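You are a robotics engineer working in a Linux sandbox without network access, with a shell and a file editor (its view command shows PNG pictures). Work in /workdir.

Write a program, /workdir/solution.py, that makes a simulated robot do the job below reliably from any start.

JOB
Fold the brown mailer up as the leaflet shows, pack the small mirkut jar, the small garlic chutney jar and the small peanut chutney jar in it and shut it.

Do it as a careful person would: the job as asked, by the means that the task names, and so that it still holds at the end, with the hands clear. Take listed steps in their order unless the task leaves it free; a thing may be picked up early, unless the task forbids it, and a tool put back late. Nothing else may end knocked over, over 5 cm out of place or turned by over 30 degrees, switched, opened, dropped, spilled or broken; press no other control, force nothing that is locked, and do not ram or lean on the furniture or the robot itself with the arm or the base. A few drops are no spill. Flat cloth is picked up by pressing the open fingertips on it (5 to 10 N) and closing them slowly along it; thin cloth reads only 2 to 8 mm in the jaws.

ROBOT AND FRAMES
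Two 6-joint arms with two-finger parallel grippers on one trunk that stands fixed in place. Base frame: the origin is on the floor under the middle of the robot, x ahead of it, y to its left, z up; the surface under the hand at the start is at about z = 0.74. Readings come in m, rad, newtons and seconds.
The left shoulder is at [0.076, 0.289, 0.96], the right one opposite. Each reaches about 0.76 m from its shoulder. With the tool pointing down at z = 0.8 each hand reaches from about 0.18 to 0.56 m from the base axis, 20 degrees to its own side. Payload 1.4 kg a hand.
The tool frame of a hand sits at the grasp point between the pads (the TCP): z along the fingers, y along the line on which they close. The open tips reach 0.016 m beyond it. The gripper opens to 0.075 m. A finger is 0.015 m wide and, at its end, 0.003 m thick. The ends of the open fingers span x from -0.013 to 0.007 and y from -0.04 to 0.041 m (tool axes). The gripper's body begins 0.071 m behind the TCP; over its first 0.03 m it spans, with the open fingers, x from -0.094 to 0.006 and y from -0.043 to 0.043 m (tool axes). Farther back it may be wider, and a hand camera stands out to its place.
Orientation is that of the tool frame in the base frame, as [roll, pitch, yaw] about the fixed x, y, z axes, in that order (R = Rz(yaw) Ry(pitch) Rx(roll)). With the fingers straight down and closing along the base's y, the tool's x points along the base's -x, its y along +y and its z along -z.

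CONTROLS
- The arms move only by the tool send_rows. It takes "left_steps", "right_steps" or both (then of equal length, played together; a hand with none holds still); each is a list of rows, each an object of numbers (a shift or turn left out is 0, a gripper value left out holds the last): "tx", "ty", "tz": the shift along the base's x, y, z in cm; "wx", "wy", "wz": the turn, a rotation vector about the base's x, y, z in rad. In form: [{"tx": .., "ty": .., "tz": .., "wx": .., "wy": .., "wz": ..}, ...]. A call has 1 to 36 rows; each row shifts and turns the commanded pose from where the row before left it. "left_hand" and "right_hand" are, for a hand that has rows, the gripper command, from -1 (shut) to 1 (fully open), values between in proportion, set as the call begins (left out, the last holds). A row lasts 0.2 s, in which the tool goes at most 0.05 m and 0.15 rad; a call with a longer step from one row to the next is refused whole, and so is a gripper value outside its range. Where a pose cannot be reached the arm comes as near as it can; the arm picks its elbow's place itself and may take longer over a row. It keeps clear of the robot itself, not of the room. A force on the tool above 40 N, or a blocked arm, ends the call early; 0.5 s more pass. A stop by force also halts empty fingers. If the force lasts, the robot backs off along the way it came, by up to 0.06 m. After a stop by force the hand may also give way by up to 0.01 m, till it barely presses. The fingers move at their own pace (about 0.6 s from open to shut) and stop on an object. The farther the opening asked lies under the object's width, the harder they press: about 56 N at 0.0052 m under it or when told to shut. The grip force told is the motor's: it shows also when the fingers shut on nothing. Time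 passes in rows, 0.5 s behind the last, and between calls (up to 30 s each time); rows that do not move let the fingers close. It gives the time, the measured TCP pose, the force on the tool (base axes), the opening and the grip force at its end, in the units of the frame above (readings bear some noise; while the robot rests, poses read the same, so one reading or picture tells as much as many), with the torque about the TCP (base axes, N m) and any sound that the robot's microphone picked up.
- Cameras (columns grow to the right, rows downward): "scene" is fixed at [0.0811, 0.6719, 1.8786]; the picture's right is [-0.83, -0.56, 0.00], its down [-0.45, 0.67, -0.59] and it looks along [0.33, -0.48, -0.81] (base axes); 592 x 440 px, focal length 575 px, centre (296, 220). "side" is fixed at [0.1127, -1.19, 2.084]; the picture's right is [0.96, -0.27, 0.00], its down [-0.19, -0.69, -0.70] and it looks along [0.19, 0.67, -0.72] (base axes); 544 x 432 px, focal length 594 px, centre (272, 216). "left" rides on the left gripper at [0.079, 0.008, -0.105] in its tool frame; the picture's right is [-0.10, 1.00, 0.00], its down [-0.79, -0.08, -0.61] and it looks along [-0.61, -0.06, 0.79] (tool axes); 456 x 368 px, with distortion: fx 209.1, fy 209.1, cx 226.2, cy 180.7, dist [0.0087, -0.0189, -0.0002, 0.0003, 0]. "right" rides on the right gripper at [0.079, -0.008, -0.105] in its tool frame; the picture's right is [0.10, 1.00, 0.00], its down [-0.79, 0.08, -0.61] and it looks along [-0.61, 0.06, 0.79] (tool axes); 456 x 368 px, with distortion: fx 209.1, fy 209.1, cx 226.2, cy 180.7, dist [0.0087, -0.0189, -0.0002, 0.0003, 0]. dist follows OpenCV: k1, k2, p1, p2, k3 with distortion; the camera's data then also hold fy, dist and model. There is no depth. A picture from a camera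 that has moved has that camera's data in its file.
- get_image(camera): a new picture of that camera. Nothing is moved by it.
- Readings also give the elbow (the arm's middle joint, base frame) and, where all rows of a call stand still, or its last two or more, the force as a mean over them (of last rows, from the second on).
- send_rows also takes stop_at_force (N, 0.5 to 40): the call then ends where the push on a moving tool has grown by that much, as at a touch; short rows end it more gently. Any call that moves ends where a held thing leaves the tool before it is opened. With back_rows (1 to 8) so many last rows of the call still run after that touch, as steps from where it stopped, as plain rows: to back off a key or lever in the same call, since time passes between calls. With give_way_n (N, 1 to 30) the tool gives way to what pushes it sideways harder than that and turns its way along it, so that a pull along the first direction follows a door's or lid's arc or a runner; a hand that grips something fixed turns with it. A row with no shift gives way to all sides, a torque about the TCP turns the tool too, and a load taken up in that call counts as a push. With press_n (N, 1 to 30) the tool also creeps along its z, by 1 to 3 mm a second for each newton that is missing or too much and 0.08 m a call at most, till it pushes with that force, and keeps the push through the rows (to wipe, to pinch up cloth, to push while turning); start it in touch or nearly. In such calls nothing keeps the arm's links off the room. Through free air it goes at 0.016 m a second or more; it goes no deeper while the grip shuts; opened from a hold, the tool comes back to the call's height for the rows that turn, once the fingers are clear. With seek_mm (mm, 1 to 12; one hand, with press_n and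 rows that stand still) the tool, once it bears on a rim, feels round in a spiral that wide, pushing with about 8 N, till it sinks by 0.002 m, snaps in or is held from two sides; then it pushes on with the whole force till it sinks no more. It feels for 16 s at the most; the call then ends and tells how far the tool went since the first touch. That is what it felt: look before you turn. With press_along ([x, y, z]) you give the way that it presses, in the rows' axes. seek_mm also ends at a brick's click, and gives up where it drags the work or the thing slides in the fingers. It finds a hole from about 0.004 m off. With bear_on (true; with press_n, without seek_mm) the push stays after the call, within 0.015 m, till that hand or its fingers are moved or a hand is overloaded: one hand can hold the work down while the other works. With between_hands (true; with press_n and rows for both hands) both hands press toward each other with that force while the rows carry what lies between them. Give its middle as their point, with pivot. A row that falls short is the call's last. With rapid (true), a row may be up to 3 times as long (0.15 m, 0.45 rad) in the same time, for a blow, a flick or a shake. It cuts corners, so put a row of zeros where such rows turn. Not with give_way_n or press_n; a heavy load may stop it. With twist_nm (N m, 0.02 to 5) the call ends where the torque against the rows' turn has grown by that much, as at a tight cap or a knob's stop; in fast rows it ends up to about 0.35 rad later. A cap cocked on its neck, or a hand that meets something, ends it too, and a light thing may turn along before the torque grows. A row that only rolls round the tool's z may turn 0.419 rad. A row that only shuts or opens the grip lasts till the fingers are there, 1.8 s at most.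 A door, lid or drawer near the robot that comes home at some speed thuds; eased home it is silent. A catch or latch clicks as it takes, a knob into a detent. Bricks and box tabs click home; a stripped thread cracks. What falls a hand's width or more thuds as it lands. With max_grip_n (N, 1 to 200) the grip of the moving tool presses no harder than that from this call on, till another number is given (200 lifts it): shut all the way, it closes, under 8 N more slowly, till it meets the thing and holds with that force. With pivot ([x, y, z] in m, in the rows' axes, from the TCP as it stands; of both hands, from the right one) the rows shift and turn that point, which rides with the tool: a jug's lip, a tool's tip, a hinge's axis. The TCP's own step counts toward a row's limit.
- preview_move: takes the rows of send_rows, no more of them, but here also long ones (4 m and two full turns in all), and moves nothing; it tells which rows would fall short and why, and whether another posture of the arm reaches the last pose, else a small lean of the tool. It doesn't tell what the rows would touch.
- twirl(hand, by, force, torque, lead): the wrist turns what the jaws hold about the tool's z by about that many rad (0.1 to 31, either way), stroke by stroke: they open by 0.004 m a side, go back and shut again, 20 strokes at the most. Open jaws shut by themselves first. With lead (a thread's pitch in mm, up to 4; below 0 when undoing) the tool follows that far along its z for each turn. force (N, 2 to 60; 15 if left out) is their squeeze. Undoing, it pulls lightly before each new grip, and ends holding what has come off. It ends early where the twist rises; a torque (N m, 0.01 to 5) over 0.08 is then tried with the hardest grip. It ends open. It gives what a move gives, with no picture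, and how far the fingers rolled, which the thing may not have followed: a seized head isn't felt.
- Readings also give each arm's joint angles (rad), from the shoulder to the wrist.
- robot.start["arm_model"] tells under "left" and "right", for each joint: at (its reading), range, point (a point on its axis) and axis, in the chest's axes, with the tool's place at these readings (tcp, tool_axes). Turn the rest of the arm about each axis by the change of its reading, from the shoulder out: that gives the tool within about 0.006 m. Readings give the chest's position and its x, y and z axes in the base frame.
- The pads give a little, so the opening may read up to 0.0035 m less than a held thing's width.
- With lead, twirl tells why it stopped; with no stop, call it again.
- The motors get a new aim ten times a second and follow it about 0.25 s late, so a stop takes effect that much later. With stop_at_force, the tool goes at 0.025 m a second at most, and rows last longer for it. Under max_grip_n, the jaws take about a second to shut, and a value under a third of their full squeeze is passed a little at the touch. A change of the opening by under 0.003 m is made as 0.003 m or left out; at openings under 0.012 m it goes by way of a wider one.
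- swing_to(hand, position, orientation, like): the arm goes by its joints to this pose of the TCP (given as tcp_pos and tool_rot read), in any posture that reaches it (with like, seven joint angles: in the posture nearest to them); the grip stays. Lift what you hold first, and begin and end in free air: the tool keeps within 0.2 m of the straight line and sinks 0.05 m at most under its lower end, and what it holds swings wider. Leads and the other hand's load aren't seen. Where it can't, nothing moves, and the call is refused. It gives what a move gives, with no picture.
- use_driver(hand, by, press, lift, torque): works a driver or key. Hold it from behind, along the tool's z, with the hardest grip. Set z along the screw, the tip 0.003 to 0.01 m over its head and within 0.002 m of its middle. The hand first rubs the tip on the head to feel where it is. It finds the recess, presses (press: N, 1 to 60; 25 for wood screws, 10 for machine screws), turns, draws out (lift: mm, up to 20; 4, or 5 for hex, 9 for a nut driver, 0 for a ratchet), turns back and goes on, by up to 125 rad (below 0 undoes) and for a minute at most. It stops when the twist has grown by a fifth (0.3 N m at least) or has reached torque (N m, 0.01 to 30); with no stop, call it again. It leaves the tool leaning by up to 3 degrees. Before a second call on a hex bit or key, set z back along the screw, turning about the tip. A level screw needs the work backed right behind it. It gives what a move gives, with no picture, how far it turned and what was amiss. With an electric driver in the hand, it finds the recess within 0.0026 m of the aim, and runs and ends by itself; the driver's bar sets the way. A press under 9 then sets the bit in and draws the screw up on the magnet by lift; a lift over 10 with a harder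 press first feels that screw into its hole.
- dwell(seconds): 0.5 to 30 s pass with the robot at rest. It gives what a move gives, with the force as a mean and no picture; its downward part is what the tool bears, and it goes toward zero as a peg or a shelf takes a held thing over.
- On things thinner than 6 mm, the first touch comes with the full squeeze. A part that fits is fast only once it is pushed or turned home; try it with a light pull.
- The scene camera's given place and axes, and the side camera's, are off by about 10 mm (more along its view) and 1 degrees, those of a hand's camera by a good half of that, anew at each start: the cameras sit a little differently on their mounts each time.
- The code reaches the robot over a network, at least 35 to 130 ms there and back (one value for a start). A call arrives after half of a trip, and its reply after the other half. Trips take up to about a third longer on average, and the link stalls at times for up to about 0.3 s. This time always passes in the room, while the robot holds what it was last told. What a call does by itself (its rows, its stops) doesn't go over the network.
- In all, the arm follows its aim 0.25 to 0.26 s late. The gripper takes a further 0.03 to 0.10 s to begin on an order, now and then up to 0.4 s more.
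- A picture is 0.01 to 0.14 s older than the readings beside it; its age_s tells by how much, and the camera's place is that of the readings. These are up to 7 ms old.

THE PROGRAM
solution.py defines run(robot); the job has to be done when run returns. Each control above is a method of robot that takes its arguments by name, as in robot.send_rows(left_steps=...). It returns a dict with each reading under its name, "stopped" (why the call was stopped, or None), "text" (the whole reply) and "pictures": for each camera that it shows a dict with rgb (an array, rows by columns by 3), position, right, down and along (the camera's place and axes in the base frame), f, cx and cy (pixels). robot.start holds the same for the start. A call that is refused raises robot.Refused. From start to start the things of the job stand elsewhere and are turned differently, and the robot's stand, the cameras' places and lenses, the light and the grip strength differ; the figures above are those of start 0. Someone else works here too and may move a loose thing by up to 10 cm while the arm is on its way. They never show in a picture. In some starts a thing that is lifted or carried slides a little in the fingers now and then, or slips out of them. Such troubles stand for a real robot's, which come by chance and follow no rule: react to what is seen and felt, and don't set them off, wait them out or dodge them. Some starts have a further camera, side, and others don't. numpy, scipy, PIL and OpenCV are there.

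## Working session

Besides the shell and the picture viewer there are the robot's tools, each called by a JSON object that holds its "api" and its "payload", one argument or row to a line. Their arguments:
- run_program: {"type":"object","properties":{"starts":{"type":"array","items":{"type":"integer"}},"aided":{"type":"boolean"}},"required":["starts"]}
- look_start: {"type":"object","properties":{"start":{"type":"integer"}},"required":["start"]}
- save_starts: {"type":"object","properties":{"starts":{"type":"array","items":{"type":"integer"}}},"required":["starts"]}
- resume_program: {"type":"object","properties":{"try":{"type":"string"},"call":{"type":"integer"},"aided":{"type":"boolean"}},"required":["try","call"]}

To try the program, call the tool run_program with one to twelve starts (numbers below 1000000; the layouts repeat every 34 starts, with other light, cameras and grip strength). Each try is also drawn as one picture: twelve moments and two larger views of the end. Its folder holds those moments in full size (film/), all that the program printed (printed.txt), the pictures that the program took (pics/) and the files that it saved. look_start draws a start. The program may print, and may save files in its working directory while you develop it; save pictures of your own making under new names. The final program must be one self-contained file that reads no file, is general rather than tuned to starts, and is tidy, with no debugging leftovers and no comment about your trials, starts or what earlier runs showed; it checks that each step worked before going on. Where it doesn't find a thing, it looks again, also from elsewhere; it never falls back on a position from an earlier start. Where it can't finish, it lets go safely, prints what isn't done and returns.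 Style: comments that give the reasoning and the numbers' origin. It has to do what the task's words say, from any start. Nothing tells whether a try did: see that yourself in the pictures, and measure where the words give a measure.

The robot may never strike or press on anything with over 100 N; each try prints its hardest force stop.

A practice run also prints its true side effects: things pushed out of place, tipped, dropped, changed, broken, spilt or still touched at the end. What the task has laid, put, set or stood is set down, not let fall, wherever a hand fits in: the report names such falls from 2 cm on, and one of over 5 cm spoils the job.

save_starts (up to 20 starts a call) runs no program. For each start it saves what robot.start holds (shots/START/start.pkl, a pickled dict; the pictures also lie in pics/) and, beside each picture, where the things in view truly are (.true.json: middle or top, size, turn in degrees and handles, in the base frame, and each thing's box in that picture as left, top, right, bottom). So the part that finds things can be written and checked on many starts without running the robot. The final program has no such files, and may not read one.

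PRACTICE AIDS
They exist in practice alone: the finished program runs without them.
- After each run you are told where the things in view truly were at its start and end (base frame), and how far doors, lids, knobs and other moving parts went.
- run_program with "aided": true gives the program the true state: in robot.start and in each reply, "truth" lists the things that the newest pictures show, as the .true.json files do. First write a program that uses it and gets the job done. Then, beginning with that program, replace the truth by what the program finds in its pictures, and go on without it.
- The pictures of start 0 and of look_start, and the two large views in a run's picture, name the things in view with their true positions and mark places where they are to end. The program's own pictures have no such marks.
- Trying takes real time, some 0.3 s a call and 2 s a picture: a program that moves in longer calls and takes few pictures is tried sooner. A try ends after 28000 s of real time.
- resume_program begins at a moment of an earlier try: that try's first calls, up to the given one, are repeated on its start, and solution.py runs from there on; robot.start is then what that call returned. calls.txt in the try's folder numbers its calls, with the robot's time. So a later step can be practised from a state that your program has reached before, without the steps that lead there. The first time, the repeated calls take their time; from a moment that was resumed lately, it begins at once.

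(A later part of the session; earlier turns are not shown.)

{"api": "run_program", "payload": {
  "starts": [131,132,133,146,147,148,149,150,151,152,153,163]
}}

```text
start 131: the program ran to its end; ended at 1047 s after 1133 calls; force stops 0; side effects: none; picture: runs/097_start131/film.png
truly, at the start (base frame, m): brown mailer middle [0.456, 0.173, 0.741], turned -60.0 degrees; small mirkut jar middle [0.498, -0.116, 0.766], turned -123.0 degrees; brown mailer inside top [0.46, 0.175, 0.743], turned -60.0 degrees; small garlic chutney jar middle [0.547, -0.181, 0.766], turned -123.0 degrees; small peanut chutney jar middle [0.597, -0.246, 0.766], turned -123.0 degrees; rice tin middle [0.415, -0.535, 0.762], turned -90.0 degrees; brown mailer left front ear middle [0.319, 0.232, 0.741], turned to -0.0 degrees (shut 90.0, open 0.0); brown mailer front wall middle [0.379, 0.128, 0.741], turned to 0.0 degrees (shut 90.0, open 0.0); brown mailer left outer wall middle [0.39, 0.287, 0.741], turned to -0.0 degrees (shut 90.0, open 0.0); brown mailer left wall top middle [0.371, 0.319, 0.741], turned to 0.0 degrees (shut 90.0, open 0.0); brown mailer left inner wall middle [0.353, 0.35, 0.741], turned to 0.0 degrees (shut 90.0, open 0.0); brown mailer left back ear middle [0.473, 0.321, 0.741], turned to 0.0 degrees (shut 90.0, open 0.0); brown mailer back wall middle [0.534, 0.218, 0.741], turned to -0.0 degrees (shut 90.0, open 0.0); brown mailer right front ear middle [0.44, 0.025, 0.741], turned to -0.0 degrees (shut 90.0, open 0.0); top lunch tin middle [0.555, -0.535, 0.762], turned -90.0 degrees; brown mailer right outer wall middle [0.522, 0.059, 0.741], turned to -0.0 degrees (shut 90.0, open 0.0)
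truly, at the end (base frame, m): brown mailer middle [0.435, 0.126, 0.741], turned -86.0 degrees; small mirkut jar middle [0.431, 0.175, 0.765], turned -5.0 degrees; brown mailer inside top [0.439, 0.126, 0.743], turned -86.0 degrees; small garlic chutney jar middle [0.434, 0.127, 0.765], turned 2.0 degrees; small peanut chutney jar middle [0.437, 0.08, 0.765], turned 4.0 degrees; rice tin middle [0.415, -0.535, 0.762], turned -90.0 degrees; brown mailer left wall top middle [0.428, 0.221, 0.809], turned to 89.4 degrees (shut 90.0, open 0.0); brown mailer left front ear middle [0.397, 0.218, 0.774], turned to 89.5 degrees (shut 90.0, open 0.0); brown mailer left outer wall middle [0.428, 0.224, 0.775], turned to 89.6 degrees (shut 90.0, open 0.0); brown mailer left inner wall middle [0.429, 0.217, 0.776], turned to 90.0 degrees (shut 90.0, open 0.0); brown mailer left lid wing middle [0.431, 0.21, 0.782], turned to 96.9 degrees (shut 90.0, open 0.0); top lunch tin middle [0.555, -0.535, 0.762], turned -90.0 degrees; brown mailer left back ear middle [0.459, 0.223, 0.773], turned to 89.5 degrees (shut 90.0, open 0.0); brown mailer lid middle [0.436, 0.126, 0.806], turned to 91.3 degrees (shut 90.0, open 0.0); brown mailer front wall middle [0.379, 0.122, 0.775], turned to 89.2 degrees (shut 90.0, open 0.0); brown mailer tuck flap middle [0.382, 0.122, 0.774], turned to 88.3 degrees (shut 90.0, open 0.0)
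truly, parts that move: brown mailer left front ear turns from 90 (shut) to 0 (open) degrees: -0 at the start, -32.7 to 144 on the way, 89.5 at the end; brown mailer front wall turns from 90 (shut) to 0 (open) degrees: 0 at the start, 0 to 148.2 on the way, 89.2 at the end; brown mailer left outer wall turns from 90 (shut) to 0 (open) degrees: -0 at the start, -0 to 90.4 on the way, 89.6 at the end; brown mailer left wall top turns from 90 (shut) to 0 (open) degrees: 0 at the start, 0 to 99.4 on the way, 89.4 at the end; brown mailer left inner wall turns from 90 (shut) to 0 (open) degrees: 0 at the start, 0 to 107.3 on the way, 90 at the end; brown mailer left back ear turns from 90 (shut) to 0 (open) degrees: 0 at the start, -26.2 to 142.5 on the way, 89.5 at the end; brown mailer back wall turns from 90 (shut) to 0 (open) degrees: -0 at the start, -0 to 147.1 on the way, 91.1 at the end; brown mailer right front ear turns from 90 (shut) to 0 (open) degrees: -0 at the start, -32.7 to 144.1 on the way, 89.5 at the end

start 132: the program ran to its end; ended at 1083 s after 1057 calls; force stops 1, the hardest at 40 N; side effects: none; picture: runs/097_start132/film.png
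truly, at the start (base frame, m): brown mailer middle [0.406, 0.265, 0.741], turned -105.0 degrees; small mirkut jar middle [0.457, -0.108, 0.766], turned -94.0 degrees; brown mailer inside top [0.41, 0.264, 0.743], turned -105.0 degrees; small garlic chutney jar middle [0.532, -0.141, 0.766], turned -94.0 degrees; small peanut chutney jar middle [0.607, -0.174, 0.766], turned -94.0 degrees; rice tin middle [0.365, -0.485, 0.762], turned -90.0 degrees; brown mailer right front ear middle [0.289, 0.172, 0.741], turned to -0.0 degrees (shut 90.0, open 0.0); brown mailer right outer wall middle [0.372, 0.138, 0.741], turned to -0.0 degrees (shut 90.0, open 0.0); brown mailer front wall middle [0.319, 0.288, 0.741], turned to 0.0 degrees (shut 90.0, open 0.0); brown mailer right wall top middle [0.362, 0.102, 0.741], turned to 0.0 degrees (shut 90.0, open 0.0); brown mailer right inner wall middle [0.353, 0.067, 0.741], turned to 0.0 degrees (shut 90.0, open 0.0); brown mailer right back ear middle [0.46, 0.126, 0.741], turned to 0.0 degrees (shut 90.0, open 0.0); brown mailer back wall middle [0.493, 0.242, 0.741], turned to -0.0 degrees (shut 90.0, open 0.0); brown mailer left front ear middle [0.351, 0.404, 0.741], turned to -0.0 degrees (shut 90.0, open 0.0); top lunch tin middle [0.505, -0.485, 0.762], turned -90.0 degrees; brown mailer left outer wall middle [0.44, 0.393, 0.741], turned to -0.0 degrees (shut 90.0, open 0.0)
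truly, at the end (base frame, m): brown mailer middle [0.425, 0.135, 0.741], turned -86.0 degrees; small mirkut jar middle [0.42, 0.18, 0.765], turned 20.0 degrees; brown mailer inside top [0.429, 0.135, 0.743], turned -86.0 degrees; small peanut chutney jar middle [0.427, 0.085, 0.765], turned 24.0 degrees; rice tin middle [0.365, -0.485, 0.762], turned -90.0 degrees; top lunch tin middle [0.505, -0.485, 0.762], turned -90.0 degrees; brown mailer left wall top middle [0.418, 0.23, 0.809], turned to 89.3 degrees (shut 90.0, open 0.0); brown mailer left front ear middle [0.386, 0.227, 0.774], turned to 89.5 degrees (shut 90.0, open 0.0); brown mailer left outer wall middle [0.417, 0.233, 0.775], turned to 89.6 degrees (shut 90.0, open 0.0); brown mailer left inner wall middle [0.418, 0.226, 0.776], turned to 90.0 degrees (shut 90.0, open 0.0); brown mailer left lid wing middle [0.42, 0.218, 0.782], turned to 97.6 degrees (shut 90.0, open 0.0); brown mailer left back ear middle [0.448, 0.232, 0.773], turned to 89.5 degrees (shut 90.0, open 0.0); napkin middle [0.438, -0.715, 0.765], its own corners [[0.475, -0.71, 0.741], [0.496, -0.797, 0.741], [0.473, -0.728, 0.79], [0.395, -0.615, 0.742]], 20% lying open; brown mailer front wall middle [0.368, 0.13, 0.775], turned to 89.3 degrees (shut 90.0, open 0.0); brown mailer lid middle [0.425, 0.135, 0.806], turned to 91.3 degrees (shut 90.0, open 0.0); brown mailer tuck flap middle [0.371, 0.131, 0.774], turned to 88.3 degrees (shut 90.0, open 0.0)
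truly, parts that move: brown mailer right front ear turns from 90 (shut) to 0 (open) degrees: -0 at the start, -29 to 144.7 on the way, 89.5 at the end; brown mailer right outer wall turns from 90 (shut) to 0 (open) degrees: -0 at the start, -0 to 90.4 on the way, 89.6 at the end; brown mailer front wall turns from 90 (shut) to 0 (open) degrees: 0 at the start, -0.5 to 147.4 on the way, 89.3 at the end; brown mailer right wall top turns from 90 (shut) to 0 (open) degrees: 0 at the start, 0 to 98.9 on the way, 89.1 at the end; brown mailer right inner wall turns from 90 (shut) to 0 (open) degrees: 0 at the start, 0 to 110 on the way, 90.3 at the end; brown mailer right back ear turns from 90 (shut) to 0 (open) degrees: 0 at the start, -27.8 to 145.6 on the way, 89.5 at the end; brown mailer back wall turns from 90 (shut) to 0 (open) degrees: -0 at the start, -0 to 147.7 on the way, 91.1 at the end; brown mailer left front ear turns from 90 (shut) to 0 (open) degrees: -0 at the start, -29 to 144.3 on the way, 89.5 at the end

start 133: the program ran to its end; ended at 1027 s after 1009 calls; force stops 1, the hardest at 40 N; side effects: none; picture: runs/097_start133/film.png
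truly, at the start (base frame, m): brown mailer middle [0.411, 0.294, 0.741], turned -147.0 degrees; small mirkut jar middle [0.604, -0.152, 0.766], turned 89.0 degrees; brown mailer inside top [0.413, 0.291, 0.743], turned -147.0 degrees; small garlic chutney jar middle [0.527, -0.123, 0.766], turned 89.0 degrees; small peanut chutney jar middle [0.451, -0.094, 0.766], turned 89.0 degrees; rice tin middle [0.365, -0.485, 0.762], turned -90.0 degrees; brown mailer right outer wall middle [0.3, 0.223, 0.741], turned to -0.0 degrees (shut 90.0, open 0.0); brown mailer right back ear middle [0.358, 0.155, 0.741], turned to 0.0 degrees (shut 90.0, open 0.0); brown mailer right wall top middle [0.269, 0.203, 0.741], turned to -0.0 degrees (shut 90.0, open 0.0); brown mailer right inner wall middle [0.238, 0.184, 0.741], turned to -0.0 degrees (shut 90.0, open 0.0); brown mailer back wall middle [0.46, 0.218, 0.741], turned to -0.0 degrees (shut 90.0, open 0.0); top lunch tin middle [0.505, -0.485, 0.762], turned -90.0 degrees; brown mailer right front ear middle [0.262, 0.304, 0.741], turned to -0.0 degrees (shut 90.0, open 0.0); brown mailer right lid wing middle [0.413, 0.083, 0.741], turned to 0.0 degrees (shut 90.0, open 0.0); brown mailer front wall middle [0.363, 0.37, 0.741], turned to 0.0 degrees (shut 90.0, open 0.0); brown mailer lid middle [0.507, 0.144, 0.741], turned to -0.0 degrees (shut 90.0, open 0.0)
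truly, at the end (base frame, m): brown mailer middle [0.432, 0.127, 0.741], turned -85.0 degrees; small mirkut jar middle [0.428, 0.173, 0.765], turned -163.0 degrees; brown mailer inside top [0.436, 0.128, 0.743], turned -85.0 degrees; small garlic chutney jar middle [0.434, 0.126, 0.765], turned -157.0 degrees; small peanut chutney jar middle [0.435, 0.079, 0.765], turned -161.0 degrees; rice tin middle [0.365, -0.485, 0.762], turned -90.0 degrees; brown mailer left wall top middle [0.423, 0.222, 0.809], turned to 88.6 degrees (shut 90.0, open 0.0); top lunch tin middle [0.505, -0.485, 0.762], turned -90.0 degrees; brown mailer left front ear middle [0.392, 0.219, 0.774], turned to 89.5 degrees (shut 90.0, open 0.0); brown mailer left outer wall middle [0.423, 0.225, 0.775], turned to 89.6 degrees (shut 90.0, open 0.0); brown mailer left inner wall middle [0.424, 0.218, 0.776], turned to 90.7 degrees (shut 90.0, open 0.0); brown mailer left lid wing middle [0.426, 0.211, 0.782], turned to 96.6 degrees (shut 90.0, open 0.0); brown mailer left back ear middle [0.454, 0.225, 0.773], turned to 89.5 degrees (shut 90.0, open 0.0); napkin middle [0.437, -0.715, 0.765], its own corners [[0.475, -0.711, 0.741], [0.495, -0.797, 0.741], [0.472, -0.728, 0.79], [0.394, -0.616, 0.742]], 20% lying open; brown mailer lid middle [0.432, 0.127, 0.806], turned to 91.3 degrees (shut 90.0, open 0.0); brown mailer front wall middle [0.375, 0.122, 0.775], turned to 89.3 degrees (shut 90.0, open 0.0)
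truly, parts that move: brown mailer right outer wall turns from 90 (shut) to 0 (open) degrees: -0 at the start, -0.1 to 90.4 on the way, 89.6 at the end; brown mailer right back ear turns from 90 (shut) to 0 (open) degrees: 0 at the start, -24.7 to 141.9 on the way, 89.5 at the end; brown mailer right wall top turns from 90 (shut) to 0 (open) degrees: -0 at the start, -0 to 95.5 on the way, 88.7 at the end; brown mailer right inner wall turns from 90 (shut) to 0 (open) degrees: -0 at the start, -0 to 110.2 on the way, 90.7 at the end; brown mailer back wall turns from 90 (shut) to 0 (open) degrees: -0 at the start, -0 to 146.6 on the way, 91.1 at the end; brown mailer right front ear turns from 90 (shut) to 0 (open) degrees: -0 at the start, -29.4 to 144.8 on the way, 89.5 at the end; brown mailer right lid wing turns from 90 (shut) to 0 (open) degrees: 0 at the start, -0.1 to 172 on the way, 96 at the end; brown mailer front wall turns from 90 (shut) to 0 (open) degrees: 0 at the start, -0.7 to 147.5 on the way, 89.3 at the end

start 146: the program ran to its end; ended at 983 s after 971 calls; force stops 1, the hardest at 40 N; side effects: none; picture: runs/097_start146/film.png
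truly, at the start (base frame, m): brown mailer middle [0.471, 0.095, 0.741], turned -120.0 degrees; small mirkut jar middle [0.618, -0.3, 0.766], turned -26.0 degrees; brown mailer inside top [0.474, 0.093, 0.743], turned -120.0 degrees; small garlic chutney jar middle [0.678, -0.243, 0.766], turned -26.0 degrees; small peanut chutney jar middle [0.737, -0.187, 0.766], turned -26.0 degrees; brown mailer right front ear middle [0.334, 0.034, 0.741], turned to -0.0 degrees (shut 90.0, open 0.0); brown mailer front wall middle [0.393, 0.139, 0.741], turned to 0.0 degrees (shut 90.0, open 0.0); brown mailer right outer wall middle [0.406, -0.02, 0.741], turned to -0.0 degrees (shut 90.0, open 0.0); brown mailer right wall top middle [0.387, -0.052, 0.741], turned to 0.0 degrees (shut 90.0, open 0.0); brown mailer right inner wall middle [0.369, -0.084, 0.741], turned to 0.0 degrees (shut 90.0, open 0.0); rice tin middle [0.465, -0.585, 0.762], turned -90.0 degrees; brown mailer right back ear middle [0.488, -0.054, 0.741], turned to 0.0 degrees (shut 90.0, open 0.0); brown mailer left front ear middle [0.454, 0.243, 0.741], turned to -0.0 degrees (shut 90.0, open 0.0); brown mailer back wall middle [0.549, 0.05, 0.741], turned to -0.0 degrees (shut 90.0, open 0.0); brown mailer left outer wall middle [0.536, 0.209, 0.741], turned to -0.0 degrees (shut 90.0, open 0.0); brown mailer right lid wing middle [0.571, -0.091, 0.741], turned to 0.0 degrees (shut 90.0, open 0.0)
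truly, at the end (base frame, m): brown mailer middle [0.434, 0.13, 0.741], turned -83.0 degrees; small mirkut jar middle [0.427, 0.178, 0.765], turned 71.0 degrees; brown mailer inside top [0.438, 0.131, 0.743], turned -83.0 degrees; small garlic chutney jar middle [0.432, 0.132, 0.765], turned 69.0 degrees; small peanut chutney jar middle [0.436, 0.083, 0.765], turned 60.0 degrees; rice tin middle [0.465, -0.585, 0.762], turned -90.0 degrees; brown mailer left wall top middle [0.423, 0.225, 0.809], turned to 89.2 degrees (shut 90.0, open 0.0); brown mailer left front ear middle [0.391, 0.221, 0.774], turned to 89.5 degrees (shut 90.0, open 0.0); brown mailer left outer wall middle [0.422, 0.228, 0.775], turned to 89.6 degrees (shut 90.0, open 0.0); brown mailer left inner wall middle [0.423, 0.221, 0.776], turned to 90.2 degrees (shut 90.0, open 0.0); brown mailer left lid wing middle [0.425, 0.214, 0.782], turned to 97.7 degrees (shut 90.0, open 0.0); brown mailer left back ear middle [0.453, 0.228, 0.773], turned to 89.5 degrees (shut 90.0, open 0.0); top lunch tin middle [0.605, -0.585, 0.762], turned -90.0 degrees; brown mailer lid middle [0.434, 0.13, 0.806], turned to 91.2 degrees (shut 90.0, open 0.0); brown mailer front wall middle [0.377, 0.124, 0.775], turned to 89.3 degrees (shut 90.0, open 0.0); brown mailer tuck flap middle [0.38, 0.124, 0.774], turned to 88.4 degrees (shut 90.0, open 0.0)
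truly, parts that move: brown mailer right front ear turns from 90 (shut) to 0 (open) degrees: -0 at the start, -28.9 to 144.3 on the way, 89.5 at the end; brown mailer front wall turns from 90 (shut) to 0 (open) degrees: 0 at the start, -0.4 to 147.4 on the way, 89.3 at the end; brown mailer right outer wall turns from 90 (shut) to 0 (open) degrees: -0 at the start, -0 to 90.4 on the way, 89.6 at the end; brown mailer right wall top turns from 90 (shut) to 0 (open) degrees: 0 at the start, 0 to 98.1 on the way, 89.3 at the end; brown mailer right inner wall turns from 90 (shut) to 0 (open) degrees: 0 at the start, 0 to 110.3 on the way, 90 at the end; brown mailer right back ear turns from 90 (shut) to 0 (open) degrees: 0 at the start, -27.8 to 141.2 on the way, 89.5 at the end; brown mailer left front ear turns from 90 (shut) to 0 (open) degrees: -0 at the start, -28.9 to 144.8 on the way, 89.5 at the end; brown mailer back wall turns from 90 (shut) to 0 (open) degrees: -0 at the start, -0 to 147.9 on the way, 91.1 at the end

start 147: the program ran to its end; ended at 1078 s after 1088 calls; force stops 1, the hardest at 40 N; side effects: none; picture: runs/097_start147/film.png
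truly, at the start (base frame, m): brown mailer middle [0.494, 0.239, 0.741], turned -79.0 degrees; small mirkut jar middle [0.415, -0.104, 0.766], turned -149.0 degrees; brown mailer inside top [0.498, 0.239, 0.743], turned -79.0 degrees; small garlic chutney jar middle [0.43, -0.185, 0.766], turned -149.0 degrees; small peanut chutney jar middle [0.445, -0.265, 0.766], turned -149.0 degrees; rice tin middle [0.415, -0.535, 0.762], turned -90.0 degrees; brown mailer right front ear middle [0.429, 0.105, 0.741], turned to -0.0 degrees (shut 90.0, open 0.0); brown mailer front wall middle [0.406, 0.222, 0.741], turned to 0.0 degrees (shut 90.0, open 0.0); top lunch tin middle [0.555, -0.535, 0.762], turned -90.0 degrees; brown mailer right outer wall middle [0.518, 0.109, 0.741], turned to -0.0 degrees (shut 90.0, open 0.0); brown mailer left front ear middle [0.385, 0.341, 0.741], turned to -0.0 degrees (shut 90.0, open 0.0); brown mailer right wall top middle [0.525, 0.073, 0.741], turned to 0.0 degrees (shut 90.0, open 0.0); brown mailer right inner wall middle [0.531, 0.037, 0.741], turned to 0.0 degrees (shut 90.0, open 0.0); napkin middle [0.487, -0.765, 0.765], its own corners [[0.525, -0.761, 0.741], [0.545, -0.847, 0.741], [0.522, -0.778, 0.79], [0.444, -0.666, 0.742]], 20% lying open; brown mailer left outer wall middle [0.47, 0.369, 0.741], turned to -0.0 degrees (shut 90.0, open 0.0); brown mailer right back ear middle [0.603, 0.137, 0.741], turned to 0.0 degrees (shut 90.0, open 0.0)
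truly, at the end (base frame, m): brown mailer middle [0.432, 0.116, 0.741], turned -89.0 degrees; brown mailer inside top [0.436, 0.116, 0.743], turned -89.0 degrees; rice tin middle [0.415, -0.535, 0.762], turned -90.0 degrees; brown mailer left wall top middle [0.43, 0.211, 0.809], turned to 86.8 degrees (shut 90.0, open 0.0); brown mailer left front ear middle [0.398, 0.21, 0.774], turned to 89.5 degrees (shut 90.0, open 0.0); brown mailer left outer wall middle [0.43, 0.214, 0.775], turned to 89.6 degrees (shut 90.0, open 0.0); brown mailer left inner wall middle [0.43, 0.207, 0.776], turned to 92.5 degrees (shut 90.0, open 0.0); brown mailer left lid wing middle [0.431, 0.199, 0.782], turned to 97.8 degrees (shut 90.0, open 0.0); brown mailer left back ear middle [0.46, 0.212, 0.773], turned to 89.5 degrees (shut 90.0, open 0.0); top lunch tin middle [0.555, -0.535, 0.762], turned -90.0 degrees; jar tray middle [0.429, -0.182, 0.747], turned -80.0 degrees; brown mailer front wall middle [0.375, 0.114, 0.775], turned to 89.3 degrees (shut 90.0, open 0.0); brown mailer lid middle [0.432, 0.116, 0.806], turned to 91.3 degrees (shut 90.0, open 0.0); brown mailer tuck flap middle [0.378, 0.114, 0.774], turned to 88.3 degrees (shut 90.0, open 0.0); napkin middle [0.487, -0.765, 0.765], its own corners [[0.525, -0.761, 0.741], [0.545, -0.847, 0.741], [0.522, -0.778, 0.79], [0.444, -0.666, 0.742]], 20% lying open; brown mailer back wall middle [0.488, 0.117, 0.775], turned to 91.1 degrees (shut 90.0, open 0.0)
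truly, parts that move: brown mailer right front ear turns from 90 (shut) to 0 (open) degrees: -0 at the start, -28.7 to 144.2 on the way, 89.5 at the end; brown mailer front wall turns from 90 (shut) to 0 (open) degrees: 0 at the start, 0 to 147.3 on the way, 89.3 at the end; brown mailer right outer wall turns from 90 (shut) to 0 (open) degrees: -0 at the start, -1 to 90.4 on the way, 89.6 at the end; brown mailer left front ear turns from 90 (shut) to 0 (open) degrees: -0 at the start, -28.7 to 144.4 on the way, 89.5 at the end; brown mailer right wall top turns from 90 (shut) to 0 (open) degrees: 0 at the start, 0 to 99.1 on the way, 88.1 at the end; brown mailer right inner wall turns from 90 (shut) to 0 (open) degrees: 0 at the start, 0 to 110.9 on the way, 91.3 at the end; brown mailer left outer wall turns from 90 (shut) to 0 (open) degrees: -0 at the start, -1.1 to 90.4 on the way, 89.6 at the end; brown mailer right back ear turns from 90 (shut) to 0 (open) degrees: 0 at the start, -25.7 to 143.6 on the way, 89.5 at the end

start 148: the program ran to its end; ended at 1067 s after 1090 calls; force stops 0; side effects: none; picture: runs/097_start148/film.png
truly, at the start (base frame, m): brown mailer middle [0.41, 0.161, 0.741], turned -121.0 degrees; small mirkut jar middle [0.569, -0.143, 0.766], turned -169.0 degrees; brown mailer inside top [0.413, 0.159, 0.743], turned -121.0 degrees; small garlic chutney jar middle [0.556, -0.224, 0.766], turned -169.0 degrees; small peanut chutney jar middle [0.542, -0.305, 0.766], turned -169.0 degrees; brown mailer right inner wall middle [0.305, -0.016, 0.741], turned to 0.0 degrees (shut 90.0, open 0.0); brown mailer right front ear middle [0.272, 0.102, 0.741], turned to -0.0 degrees (shut 90.0, open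 0.0); brown mailer right wall top middle [0.324, 0.015, 0.741], turned to 0.0 degrees (shut 90.0, open 0.0); brown mailer front wall middle [0.332, 0.206, 0.741], turned to 0.0 degrees (shut 90.0, open 0.0); brown mailer right outer wall middle [0.343, 0.047, 0.741], turned to -0.0 degrees (shut 90.0, open 0.0); brown mailer right back ear middle [0.425, 0.012, 0.741], turned to 0.0 degrees (shut 90.0, open 0.0); brown mailer back wall middle [0.487, 0.115, 0.741], turned to -0.0 degrees (shut 90.0, open 0.0); brown mailer right lid wing middle [0.507, -0.026, 0.741], turned to 0.0 degrees (shut 90.0, open 0.0); brown mailer left front ear middle [0.394, 0.309, 0.741], turned to -0.0 degrees (shut 90.0, open 0.0); jar tray middle [0.556, -0.224, 0.747], turned -99.0 degrees; brown mailer left outer wall middle [0.477, 0.274, 0.741], turned to -0.0 degrees (shut 90.0, open 0.0)
truly, at the end (base frame, m): brown mailer middle [0.434, 0.124, 0.741], turned -85.0 degrees; small mirkut jar middle [0.427, 0.175, 0.765], turned -84.0 degrees; brown mailer inside top [0.438, 0.124, 0.743], turned -85.0 degrees; small garlic chutney jar middle [0.433, 0.122, 0.765], turned -78.0 degrees; small peanut chutney jar middle [0.437, 0.073, 0.765], turned -68.0 degrees; rice tin middle [0.365, -0.585, 0.762], turned -90.0 degrees; brown mailer left wall top middle [0.425, 0.219, 0.809], turned to 85.2 degrees (shut 90.0, open 0.0); top lunch tin middle [0.505, -0.585, 0.762], turned -90.0 degrees; brown mailer left outer wall middle [0.425, 0.222, 0.775], turned to 89.6 degrees (shut 90.0, open 0.0); brown mailer left inner wall middle [0.425, 0.215, 0.776], turned to 94.2 degrees (shut 90.0, open 0.0); brown mailer left lid wing middle [0.427, 0.208, 0.782], turned to 96.6 degrees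 (shut 90.0, open 0.0); brown mailer left back ear middle [0.455, 0.221, 0.773], turned to 89.5 degrees (shut 90.0, open 0.0); brown mailer lid middle [0.434, 0.124, 0.806], turned to 91.2 degrees (shut 90.0, open 0.0); brown mailer front wall middle [0.377, 0.118, 0.775], turned to 89.2 degrees (shut 90.0, open 0.0); brown mailer tuck flap middle [0.38, 0.119, 0.774], turned to 88.4 degrees (shut 90.0, open 0.0); jar tray middle [0.557, -0.222, 0.747], turned -101.0 degrees
truly, parts that move: brown mailer right inner wall turns from 90 (shut) to 0 (open) degrees: 0 at the start, 0 to 112.2 on the way, 90.7 at the end; brown mailer right front ear turns from 90 (shut) to 0 (open) degrees: -0 at the start, -28 to 145.1 on the way, 89.5 at the end; brown mailer right wall top turns from 90 (shut) to 0 (open) degrees: 0 at the start, 0 to 99 on the way, 88.7 at the end; brown mailer front wall turns from 90 (shut) to 0 (open) degrees: 0 at the start, -0.1 to 147.2 on the way, 89.2 at the end; brown mailer right outer wall turns from 90 (shut) to 0 (open) degrees: -0 at the start, -0 to 90.3 on the way, 89.6 at the end; brown mailer right back ear turns from 90 (shut) to 0 (open) degrees: 0 at the start, -26.9 to 143.8 on the way, 89.5 at the end; brown mailer back wall turns from 90 (shut) to 0 (open) degrees: -0 at the start, -0 to 147.4 on the way, 91.1 at the end; brown mailer right lid wing turns from 90 (shut) to 0 (open) degrees: 0 at the start, -0.1 to 172 on the way, 96.2 at the end

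start 149: the program ran to its end; ended at 1006 s after 1000 calls; force stops 0; side effects: none; picture: runs/097_start149/film.png
truly, at the start (base frame, m): brown mailer middle [0.353, 0.22, 0.741], turned -26.0 degrees; small mirkut jar middle [0.263, -0.163, 0.766], turned -83.0 degrees; brown mailer inside top [0.354, 0.223, 0.743], turned -26.0 degrees; small garlic chutney jar middle [0.343, -0.182, 0.766], turned -83.0 degrees; small peanut chutney jar middle [0.423, -0.2, 0.766], turned -83.0 degrees; rice tin middle [0.315, -0.585, 0.762], turned -90.0 degrees; top lunch tin middle [0.455, -0.585, 0.762], turned -90.0 degrees; brown mailer front wall middle [0.313, 0.14, 0.741], turned to 0.0 degrees (shut 90.0, open 0.0); brown mailer left front ear middle [0.206, 0.194, 0.741], turned to -0.0 degrees (shut 90.0, open 0.0); brown mailer left outer wall middle [0.234, 0.279, 0.741], turned to -0.0 degrees (shut 90.0, open 0.0); brown mailer right front ear middle [0.421, 0.087, 0.741], turned to -0.0 degrees (shut 90.0, open 0.0); brown mailer left wall top middle [0.201, 0.295, 0.741], turned to -0.0 degrees (shut 90.0, open 0.0); brown mailer right outer wall middle [0.471, 0.161, 0.741], turned to -0.0 degrees (shut 90.0, open 0.0); brown mailer back wall middle [0.393, 0.301, 0.741], turned to -0.0 degrees (shut 90.0, open 0.0); brown mailer left inner wall middle [0.169, 0.311, 0.741], turned to -0.0 degrees (shut 90.0, open 0.0); brown mailer left back ear middle [0.284, 0.353, 0.741], turned to 0.0 degrees (shut 90.0, open 0.0)
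truly, at the end (base frame, m): brown mailer middle [0.425, 0.134, 0.741], turned -84.0 degrees; small mirkut jar middle [0.42, 0.181, 0.765], turned -45.0 degrees; brown mailer inside top [0.429, 0.134, 0.743], turned -84.0 degrees; small garlic chutney jar middle [0.423, 0.133, 0.765], turned 8.0 degrees; small peanut chutney jar middle [0.431, 0.087, 0.765], turned 15.0 degrees; rice tin middle [0.315, -0.585, 0.762], turned -90.0 degrees; top lunch tin middle [0.455, -0.585, 0.762], turned -90.0 degrees; brown mailer left wall top middle [0.414, 0.228, 0.809], turned to 89.8 degrees (shut 90.0, open 0.0); brown mailer left front ear middle [0.383, 0.225, 0.774], turned to 89.5 degrees (shut 90.0, open 0.0); brown mailer left outer wall middle [0.414, 0.232, 0.775], turned to 89.6 degrees (shut 90.0, open 0.0); brown mailer left inner wall middle [0.415, 0.225, 0.776], turned to 89.6 degrees (shut 90.0, open 0.0); brown mailer left lid wing middle [0.417, 0.217, 0.782], turned to 97.7 degrees (shut 90.0, open 0.0); brown mailer left back ear middle [0.445, 0.232, 0.773], turned to 89.5 degrees (shut 90.0, open 0.0); jar tray middle [0.344, -0.183, 0.747], turned -12.0 degrees; brown mailer lid middle [0.425, 0.134, 0.806], turned to 91.3 degrees (shut 90.0, open 0.0); brown mailer front wall middle [0.368, 0.127, 0.775], turned to 89.3 degrees (shut 90.0, open 0.0)
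truly, parts that move: brown mailer front wall turns from 90 (shut) to 0 (open) degrees: 0 at the start, -0.6 to 147.2 on the way, 89.3 at the end; brown mailer left front ear turns from 90 (shut) to 0 (open) degrees: -0 at the start, -28 to 144.3 on the way, 89.5 at the end; brown mailer left outer wall turns from 90 (shut) to 0 (open) degrees: -0 at the start, -0.8 to 90.4 on the way, 89.6 at the end; brown mailer right front ear turns from 90 (shut) to 0 (open) degrees: -0 at the start, -28 to 145 on the way, 89.5 at the end; brown mailer left wall top turns from 90 (shut) to 0 (open) degrees: -0 at the start, -0.1 to 99.3 on the way, 89.8 at the end; brown mailer right outer wall turns from 90 (shut) to 0 (open) degrees: -0 at the start, -0 to 90.4 on the way, 89.6 at the end; brown mailer back wall turns from 90 (shut) to 0 (open) degrees: -0 at the start, -0 to 148.7 on the way, 91.1 at the end; brown mailer left inner wall turns from 90 (shut) to 0 (open) degrees: -0 at the start, -0.1 to 106.9 on the way, 89.6 at the end

start 150: the program ran to its end; ended at 1058 s after 1110 calls; force stops 1, the hardest at 59 N; side effects: none; picture: runs/097_start150/film.png
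truly, at the start (base frame, m): brown mailer middle [0.378, 0.208, 0.741], turned -72.0 degrees; small mirkut jar middle [0.411, -0.312, 0.766], turned 23.0 degrees; brown mailer inside top [0.382, 0.209, 0.743], turned -72.0 degrees; small garlic chutney jar middle [0.406, -0.23, 0.766], turned 23.0 degrees; small peanut chutney jar middle [0.402, -0.148, 0.766], turned 23.0 degrees; brown mailer front wall middle [0.293, 0.181, 0.741], turned to 0.0 degrees (shut 90.0, open 0.0); jar tray middle [0.406, -0.23, 0.747], turned 93.0 degrees; brown mailer right outer wall middle [0.418, 0.082, 0.741], turned to -0.0 degrees (shut 90.0, open 0.0); brown mailer right front ear middle [0.33, 0.067, 0.741], turned to -0.0 degrees (shut 90.0, open 0.0); brown mailer back wall middle [0.464, 0.235, 0.741], turned to -0.0 degrees (shut 90.0, open 0.0); brown mailer left front ear middle [0.258, 0.296, 0.741], turned to -0.0 degrees (shut 90.0, open 0.0); brown mailer left outer wall middle [0.339, 0.334, 0.741], turned to -0.0 degrees (shut 90.0, open 0.0); brown mailer right wall top middle [0.429, 0.047, 0.741], turned to 0.0 degrees (shut 90.0, open 0.0); brown mailer right back ear middle [0.499, 0.12, 0.741], turned to 0.0 degrees (shut 90.0, open 0.0); brown mailer left back ear middle [0.427, 0.349, 0.741], turned to 0.0 degrees (shut 90.0, open 0.0); brown mailer left wall top middle [0.328, 0.369, 0.741], turned to 0.0 degrees (shut 90.0, open 0.0)
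truly, at the end (base frame, m): brown mailer middle [0.425, 0.111, 0.741], turned -91.0 degrees; small mirkut jar middle [0.426, 0.16, 0.765], turned 127.0 degrees; brown mailer inside top [0.429, 0.111, 0.743], turned -91.0 degrees; small garlic chutney jar middle [0.424, 0.109, 0.765], turned 116.0 degrees; small peanut chutney jar middle [0.423, 0.062, 0.765], turned 108.0 degrees; rice tin middle [0.365, -0.585, 0.762], turned -90.0 degrees; brown mailer left wall top middle [0.426, 0.206, 0.809], turned to 88.8 degrees (shut 90.0, open 0.0); brown mailer left front ear middle [0.394, 0.206, 0.774], turned to 89.5 degrees (shut 90.0, open 0.0); brown mailer left outer wall middle [0.426, 0.21, 0.775], turned to 89.6 degrees (shut 90.0, open 0.0); top lunch tin middle [0.505, -0.585, 0.762], turned -90.0 degrees; brown mailer left inner wall middle [0.426, 0.202, 0.776], turned to 90.6 degrees (shut 90.0, open 0.0); brown mailer left lid wing middle [0.427, 0.195, 0.782], turned to 96.6 degrees (shut 90.0, open 0.0); brown mailer left back ear middle [0.456, 0.206, 0.773], turned to 89.5 degrees (shut 90.0, open 0.0); jar tray middle [0.408, -0.231, 0.747], turned 92.0 degrees; brown mailer lid middle [0.425, 0.111, 0.806], turned to 91.3 degrees (shut 90.0, open 0.0); brown mailer front wall middle [0.368, 0.112, 0.775], turned to 89.2 degrees (shut 90.0, open 0.0)
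truly, parts that move: brown mailer front wall turns from 90 (shut) to 0 (open) degrees: 0 at the start, -0.6 to 147.8 on the way, 89.2 at the end; brown mailer right outer wall turns from 90 (shut) to 0 (open) degrees: -0 at the start, -0 to 90.4 on the way, 89.6 at the end; brown mailer right front ear turns from 90 (shut) to 0 (open) degrees: -0 at the start, -30.8 to 144.3 on the way, 89.5 at the end; brown mailer back wall turns from 90 (shut) to 0 (open) degrees: -0 at the start, -0 to 146.8 on the way, 91.1 at the end; brown mailer left front ear turns from 90 (shut) to 0 (open) degrees: -0 at the start, -30.8 to 144.2 on the way, 89.5 at the end; brown mailer left outer wall turns from 90 (shut) to 0 (open) degrees: -0 at the start, -0.8 to 90.4 on the way, 89.6 at the end; brown mailer right wall top turns from 90 (shut) to 0 (open) degrees: 0 at the start, 0 to 98.9 on the way, 88.8 at the end; brown mailer right back ear turns from 90 (shut) to 0 (open) degrees: 0 at the start, -25.1 to 142.1 on the way, 89.5 at the end

start 151: the program ran to its end; ended at 1029 s after 1064 calls; force stops 1, the hardest at 40 N; side effects: none; picture: runs/097_start151/film.png
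truly, at the start (base frame, m): brown mailer middle [0.464, 0.346, 0.741], turned -73.0 degrees; small mirkut jar middle [0.604, -0.235, 0.766], turned 35.0 degrees; brown mailer inside top [0.468, 0.347, 0.743], turned -73.0 degrees; small garlic chutney jar middle [0.583, -0.156, 0.766], turned 35.0 degrees; small peanut chutney jar middle [0.563, -0.076, 0.766], turned 35.0 degrees; brown mailer right front ear middle [0.414, 0.205, 0.741], turned to -0.0 degrees (shut 90.0, open 0.0); brown mailer front wall middle [0.378, 0.32, 0.741], turned to 0.0 degrees (shut 90.0, open 0.0); brown mailer right outer wall middle [0.502, 0.22, 0.741], turned to -0.0 degrees (shut 90.0, open 0.0); brown mailer right wall top middle [0.513, 0.184, 0.741], turned to 0.0 degrees (shut 90.0, open 0.0); rice tin middle [0.415, -0.535, 0.762], turned -90.0 degrees; brown mailer right inner wall middle [0.524, 0.15, 0.741], turned to 0.0 degrees (shut 90.0, open 0.0); brown mailer left front ear middle [0.345, 0.435, 0.741], turned to -0.0 degrees (shut 90.0, open 0.0); brown mailer right back ear middle [0.584, 0.257, 0.741], turned to 0.0 degrees (shut 90.0, open 0.0); brown mailer back wall middle [0.551, 0.372, 0.741], turned to -0.0 degrees (shut 90.0, open 0.0); brown mailer left outer wall middle [0.426, 0.472, 0.741], turned to -0.0 degrees (shut 90.0, open 0.0); top lunch tin middle [0.555, -0.535, 0.762], turned -90.0 degrees
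truly, at the end (base frame, m): brown mailer middle [0.434, 0.134, 0.741], turned -87.0 degrees; small mirkut jar middle [0.431, 0.182, 0.765], turned 107.0 degrees; brown mailer inside top [0.438, 0.134, 0.743], turned -87.0 degrees; small garlic chutney jar middle [0.434, 0.134, 0.765], turned 101.0 degrees; small peanut chutney jar middle [0.436, 0.084, 0.765], turned 87.0 degrees; rice tin middle [0.415, -0.535, 0.762], turned -90.0 degrees; brown mailer left wall top middle [0.428, 0.229, 0.809], turned to 88.9 degrees (shut 90.0, open 0.0); brown mailer left front ear middle [0.396, 0.227, 0.774], turned to 89.5 degrees (shut 90.0, open 0.0); brown mailer left outer wall middle [0.428, 0.232, 0.775], turned to 89.6 degrees (shut 90.0, open 0.0); brown mailer left inner wall middle [0.428, 0.225, 0.776], turned to 90.5 degrees (shut 90.0, open 0.0); brown mailer left lid wing middle [0.43, 0.218, 0.782], turned to 97.1 degrees (shut 90.0, open 0.0); top lunch tin middle [0.555, -0.535, 0.762], turned -90.0 degrees; brown mailer left back ear middle [0.459, 0.23, 0.773], turned to 89.5 degrees (shut 90.0, open 0.0); brown mailer front wall middle [0.377, 0.13, 0.775], turned to 89.2 degrees (shut 90.0, open 0.0); brown mailer lid middle [0.434, 0.134, 0.806], turned to 91.3 degrees (shut 90.0, open 0.0); brown mailer tuck flap middle [0.38, 0.13, 0.774], turned to 88.3 degrees (shut 90.0, open 0.0)
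truly, parts that move: brown mailer right front ear turns from 90 (shut) to 0 (open) degrees: -0 at the start, -34.1 to 144.6 on the way, 89.5 at the end; brown mailer front wall turns from 90 (shut) to 0 (open) degrees: 0 at the start, 0 to 148.5 on the way, 89.2 at the end; brown mailer right outer wall turns from 90 (shut) to 0 (open) degrees: -0 at the start, -0 to 90.4 on the way, 89.6 at the end; brown mailer right wall top turns from 90 (shut) to 0 (open) degrees: 0 at the start, 0 to 90.4 on the way, 87.9 at the end; brown mailer right inner wall turns from 90 (shut) to 0 (open) degrees: 0 at the start, 0 to 110 on the way, 91.5 at the end; brown mailer left front ear turns from 90 (shut) to 0 (open) degrees: -0 at the start, -34.1 to 144.8 on the way, 89.5 at the end; brown mailer right back ear turns from 90 (shut) to 0 (open) degrees: 0 at the start, -27.5 to 138.1 on the way, 89.5 at the end; brown mailer back wall turns from 90 (shut) to 0 (open) degrees: -0 at the start, -0 to 147.5 on the way, 91.1 at the end

start 152: the program ran to its end; ended at 829 s after 826 calls; force stops 0; side effects: none; picture: runs/097_start152/film.png
truly, at the start (base frame, m): brown mailer middle [0.365, 0.115, 0.741], turned -94.0 degrees; small mirkut jar middle [0.497, -0.322, 0.766], turned 100.0 degrees; brown mailer inside top [0.369, 0.115, 0.743], turned -94.0 degrees; small garlic chutney jar middle [0.416, -0.308, 0.766], turned 100.0 degrees; small peanut chutney jar middle [0.335, -0.295, 0.766], turned 100.0 degrees; brown mailer right front ear middle [0.267, 0.002, 0.741], turned to -0.0 degrees (shut 90.0, open 0.0); brown mailer front wall middle [0.275, 0.122, 0.741], turned to 0.0 degrees (shut 90.0, open 0.0); jar tray middle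 [0.416, -0.308, 0.747], turned 170.0 degrees; brown mailer right outer wall middle [0.355, -0.016, 0.741], turned to -0.0 degrees (shut 90.0, open 0.0); brown mailer right wall top middle [0.352, -0.053, 0.741], turned to 0.0 degrees (shut 90.0, open 0.0); brown mailer right inner wall middle [0.349, -0.089, 0.741], turned to 0.0 degrees (shut 90.0, open 0.0); brown mailer right back ear middle [0.444, -0.011, 0.741], turned to 0.0 degrees (shut 90.0, open 0.0); brown mailer back wall middle [0.455, 0.108, 0.741], turned to -0.0 degrees (shut 90.0, open 0.0); brown mailer left front ear middle [0.286, 0.242, 0.741], turned to -0.0 degrees (shut 90.0, open 0.0); brown mailer left outer wall middle [0.375, 0.247, 0.741], turned to -0.0 degrees (shut 90.0, open 0.0); brown mailer left wall top middle [0.378, 0.283, 0.741], turned to 0.0 degrees (shut 90.0, open 0.0)
truly, at the end (base frame, m): brown mailer middle [0.443, 0.107, 0.741], turned -86.0 degrees; small mirkut jar middle [0.439, 0.16, 0.765], turned -163.0 degrees; brown mailer inside top [0.447, 0.107, 0.743], turned -86.0 degrees; small garlic chutney jar middle [0.442, 0.106, 0.765], turned -164.0 degrees; small peanut chutney jar middle [0.445, 0.059, 0.765], turned -168.0 degrees; rice tin middle [0.315, -0.685, 0.762], turned -90.0 degrees; jar tray middle [0.416, -0.308, 0.747], turned 170.0 degrees; brown mailer left wall top middle [0.437, 0.202, 0.809], turned to 90.1 degrees (shut 90.0, open 0.0); brown mailer left front ear middle [0.405, 0.2, 0.774], turned to 89.5 degrees (shut 90.0, open 0.0); brown mailer left outer wall middle [0.437, 0.206, 0.775], turned to 89.6 degrees (shut 90.0, open 0.0); brown mailer left inner wall middle [0.437, 0.198, 0.776], turned to 89.3 degrees (shut 90.0, open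 0.0); brown mailer left lid wing middle [0.439, 0.191, 0.782], turned to 96.7 degrees (shut 90.0, open 0.0); brown mailer left back ear middle [0.467, 0.204, 0.773], turned to 89.5 degrees (shut 90.0, open 0.0); top lunch tin middle [0.455, -0.685, 0.762], turned -90.0 degrees; brown mailer lid middle [0.443, 0.107, 0.806], turned to 91.3 degrees (shut 90.0, open 0.0); brown mailer front wall middle [0.386, 0.104, 0.775], turned to 89.2 degrees (shut 90.0, open 0.0)
truly, parts that move: brown mailer right front ear turns from 90 (shut) to 0 (open) degrees: -0 at the start, -31.7 to 144.4 on the way, 89.5 at the end; brown mailer front wall turns from 90 (shut) to 0 (open) degrees: 0 at the start, -0.6 to 148 on the way, 89.2 at the end; brown mailer right outer wall turns from 90 (shut) to 0 (open) degrees: -0 at the start, -0 to 90.4 on the way, 89.6 at the end; brown mailer right wall top turns from 90 (shut) to 0 (open) degrees: 0 at the start, 0 to 89.9 on the way, 87.8 at the end; brown mailer right inner wall turns from 90 (shut) to 0 (open) degrees: 0 at the start, 0 to 110.4 on the way, 91.6 at the end; brown mailer right back ear turns from 90 (shut) to 0 (open) degrees: 0 at the start, -27.8 to 134.8 on the way, 89.5 at the end; brown mailer back wall turns from 90 (shut) to 0 (open) degrees: -0 at the start, -0 to 148.1 on the way, 91.1 at the end; brown mailer left front ear turns from 90 (shut) to 0 (open) degrees: -0 at the start, -31.7 to 144.7 on the way, 89.5 at the end

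start 153: the program ran to its end; ended at 1146 s after 1268 calls; force stops 0; side effects: none; picture: runs/097_start153/film.png
truly, at the start (base frame, m): brown mailer middle [0.473, 0.137, 0.741], turned -89.0 degrees; small mirkut jar middle [0.578, -0.253, 0.766], turned -71.0 degrees; brown mailer inside top [0.477, 0.137, 0.743], turned -89.0 degrees; small garlic chutney jar middle [0.659, -0.255, 0.766], turned -71.0 degrees; small peanut chutney jar middle [0.741, -0.256, 0.766], turned -71.0 degrees; brown mailer front wall middle [0.383, 0.135, 0.741], turned to 0.0 degrees (shut 90.0, open 0.0); brown mailer right front ear middle [0.388, 0.015, 0.741], turned to -0.0 degrees (shut 90.0, open 0.0); brown mailer left front ear middle [0.381, 0.255, 0.741], turned to -0.0 degrees (shut 90.0, open 0.0); brown mailer right outer wall middle [0.476, 0.005, 0.741], turned to -0.0 degrees (shut 90.0, open 0.0); brown mailer right inner wall middle [0.478, -0.068, 0.741], turned to 0.0 degrees (shut 90.0, open 0.0); brown mailer left outer wall middle [0.47, 0.269, 0.741], turned to -0.0 degrees (shut 90.0, open 0.0); brown mailer right wall top middle [0.477, -0.032, 0.741], turned to 0.0 degrees (shut 90.0, open 0.0); brown mailer left wall top middle [0.469, 0.306, 0.741], turned to 0.0 degrees (shut 90.0, open 0.0); brown mailer back wall middle [0.563, 0.139, 0.741], turned to -0.0 degrees (shut 90.0, open 0.0); brown mailer left inner wall middle [0.468, 0.342, 0.741], turned to 0.0 degrees (shut 90.0, open 0.0); brown mailer right back ear middle [0.565, 0.019, 0.741], turned to 0.0 degrees (shut 90.0, open 0.0)
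truly, at the end (base frame, m): brown mailer middle [0.421, 0.123, 0.741], turned -82.0 degrees; small mirkut jar middle [0.412, 0.175, 0.765], turned 24.0 degrees; brown mailer inside top [0.424, 0.123, 0.743], turned -82.0 degrees; small garlic chutney jar middle [0.42, 0.127, 0.765], turned 22.0 degrees; small peanut chutney jar middle [0.425, 0.079, 0.765], turned 24.0 degrees; brown mailer left wall top middle [0.407, 0.217, 0.809], turned to 88.9 degrees (shut 90.0, open 0.0); brown mailer left front ear middle [0.375, 0.212, 0.774], turned to 89.5 degrees (shut 90.0, open 0.0); rice tin middle [0.465, -0.635, 0.762], turned -90.0 degrees; brown mailer left outer wall middle [0.406, 0.22, 0.775], turned to 89.6 degrees (shut 90.0, open 0.0); brown mailer left inner wall middle [0.407, 0.213, 0.776], turned to 90.5 degrees (shut 90.0, open 0.0); brown mailer left lid wing middle [0.41, 0.207, 0.782], turned to 94.8 degrees (shut 90.0, open 0.0); brown mailer left back ear middle [0.437, 0.221, 0.773], turned to 89.5 degrees (shut 90.0, open 0.0); brown mailer lid middle [0.421, 0.123, 0.806], turned to 91.3 degrees (shut 90.0, open 0.0); brown mailer front wall middle [0.364, 0.115, 0.775], turned to 89.2 degrees (shut 90.0, open 0.0); brown mailer tuck flap middle [0.367, 0.115, 0.774], turned to 88.4 degrees (shut 90.0, open 0.0); top lunch tin middle [0.605, -0.635, 0.762], turned -90.0 degrees
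truly, parts that move: brown mailer front wall turns from 90 (shut) to 0 (open) degrees: 0 at the start, -0.3 to 148.2 on the way, 89.2 at the end; brown mailer right front ear turns from 90 (shut) to 0 (open) degrees: -0 at the start, -32.8 to 144.1 on the way, 89.5 at the end; brown mailer left front ear turns from 90 (shut) to 0 (open) degrees: -0 at the start, -32.8 to 144.4 on the way, 89.5 at the end; brown mailer right outer wall turns from 90 (shut) to 0 (open) degrees: -0 at the start, -0 to 90.4 on the way, 89.6 at the end; brown mailer right inner wall turns from 90 (shut) to 0 (open) degrees: 0 at the start, 0 to 120.6 on the way, 91.9 at the end; brown mailer left outer wall turns from 90 (shut) to 0 (open) degrees: -0 at the start, -1.9 to 90.4 on the way, 89.6 at the end; brown mailer right wall top turns from 90 (shut) to 0 (open) degrees: 0 at the start, 0 to 89.6 on the way, 87.5 at the end; brown mailer left wall top turns from 90 (shut) to 0 (open) degrees: 0 at the start, 0 to 99.3 on the way, 88.9 at the end

start 163: the program ran to its end; ended at 1350 s after 1435 calls; force stops 1, the hardest at 40 N; side effects: none; picture: runs/097_start163/film.png
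truly, at the start (base frame, m): brown mailer middle [0.486, 0.201, 0.741], turned -59.0 degrees; small mirkut jar middle [0.544, -0.332, 0.766], turned 48.0 degrees; brown mailer inside top [0.489, 0.203, 0.743], turned -59.0 degrees; small garlic chutney jar middle [0.505, -0.259, 0.766], turned 48.0 degrees; small peanut chutney jar middle [0.466, -0.187, 0.766], turned 48.0 degrees; brown mailer front wall middle [0.408, 0.155, 0.741], turned to 0.0 degrees (shut 90.0, open 0.0); brown mailer left front ear middle [0.348, 0.259, 0.741], turned to -0.0 degrees (shut 90.0, open 0.0); brown mailer left outer wall middle [0.418, 0.314, 0.741], turned to -0.0 degrees (shut 90.0, open 0.0); brown mailer right front ear middle [0.471, 0.052, 0.741], turned to -0.0 degrees (shut 90.0, open 0.0); brown mailer left wall top middle [0.399, 0.346, 0.741], turned to 0.0 degrees (shut 90.0, open 0.0); brown mailer right outer wall middle [0.553, 0.087, 0.741], turned to -0.0 degrees (shut 90.0, open 0.0); brown mailer left inner wall middle [0.381, 0.377, 0.741], turned to 0.0 degrees (shut 90.0, open 0.0); brown mailer back wall middle [0.563, 0.247, 0.741], turned to -0.0 degrees (shut 90.0, open 0.0); brown mailer left back ear middle [0.501, 0.349, 0.741], turned to 0.0 degrees (shut 90.0, open 0.0); brown mailer right wall top middle [0.572, 0.055, 0.741], turned to 0.0 degrees (shut 90.0, open 0.0); brown mailer right back ear middle [0.623, 0.143, 0.741], turned to 0.0 degrees (shut 90.0, open 0.0)
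truly, at the end (base frame, m): brown mailer middle [0.428, 0.109, 0.741], turned -90.0 degrees; small mirkut jar middle [0.429, 0.157, 0.765], turned 148.0 degrees; brown mailer inside top [0.432, 0.109, 0.743], turned -90.0 degrees; small garlic chutney jar middle [0.427, 0.108, 0.765], turned -54.0 degrees; small peanut chutney jar middle [0.427, 0.06, 0.765], turned 135.0 degrees; brown mailer left wall top middle [0.428, 0.204, 0.809], turned to 88.4 degrees (shut 90.0, open 0.0); brown mailer left front ear middle [0.396, 0.204, 0.774], turned to 89.5 degrees (shut 90.0, open 0.0); rice tin middle [0.465, -0.635, 0.762], turned -90.0 degrees; brown mailer left outer wall middle [0.428, 0.207, 0.775], turned to 89.6 degrees (shut 90.0, open 0.0); brown mailer left inner wall middle [0.428, 0.2, 0.776], turned to 91.0 degrees (shut 90.0, open 0.0); brown mailer left lid wing middle [0.429, 0.193, 0.782], turned to 97.1 degrees (shut 90.0, open 0.0); brown mailer left back ear middle [0.459, 0.204, 0.773], turned to 89.5 degrees (shut 90.0, open 0.0); jar tray middle [0.507, -0.259, 0.747], turned 117.0 degrees; brown mailer front wall middle [0.371, 0.109, 0.775], turned to 89.2 degrees (shut 90.0, open 0.0); brown mailer lid middle [0.428, 0.109, 0.806], turned to 91.3 degrees (shut 90.0, open 0.0); brown mailer tuck flap middle [0.374, 0.109, 0.774], turned to 88.3 degrees (shut 90.0, open 0.0)
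truly, parts that move: brown mailer front wall turns from 90 (shut) to 0 (open) degrees: 0 at the start, 0 to 147.6 on the way, 89.2 at the end; brown mailer left front ear turns from 90 (shut) to 0 (open) degrees: -0 at the start, -30 to 144.8 on the way, 89.5 at the end; brown mailer left outer wall turns from 90 (shut) to 0 (open) degrees: -0 at the start, -0 to 90.4 on the way, 89.6 at the end; brown mailer right front ear turns from 90 (shut) to 0 (open) degrees: -0 at the start, -30 to 144.4 on the way, 89.5 at the end; brown mailer left wall top turns from 90 (shut) to 0 (open) degrees: 0 at the start, 0 to 99.3 on the way, 88.4 at the end; brown mailer right outer wall turns from 90 (shut) to 0 (open) degrees: -0 at the start, -0 to 90.3 on the way, 89.6 at the end; brown mailer left inner wall turns from 90 (shut) to 0 (open) degrees: 0 at the start, 0 to 109.5 on the way, 91 at the end; brown mailer back wall turns from 90 (shut) to 0 (open) degrees: -0 at the start, -0 to 147.5 on the way, 91.1 at the end
```

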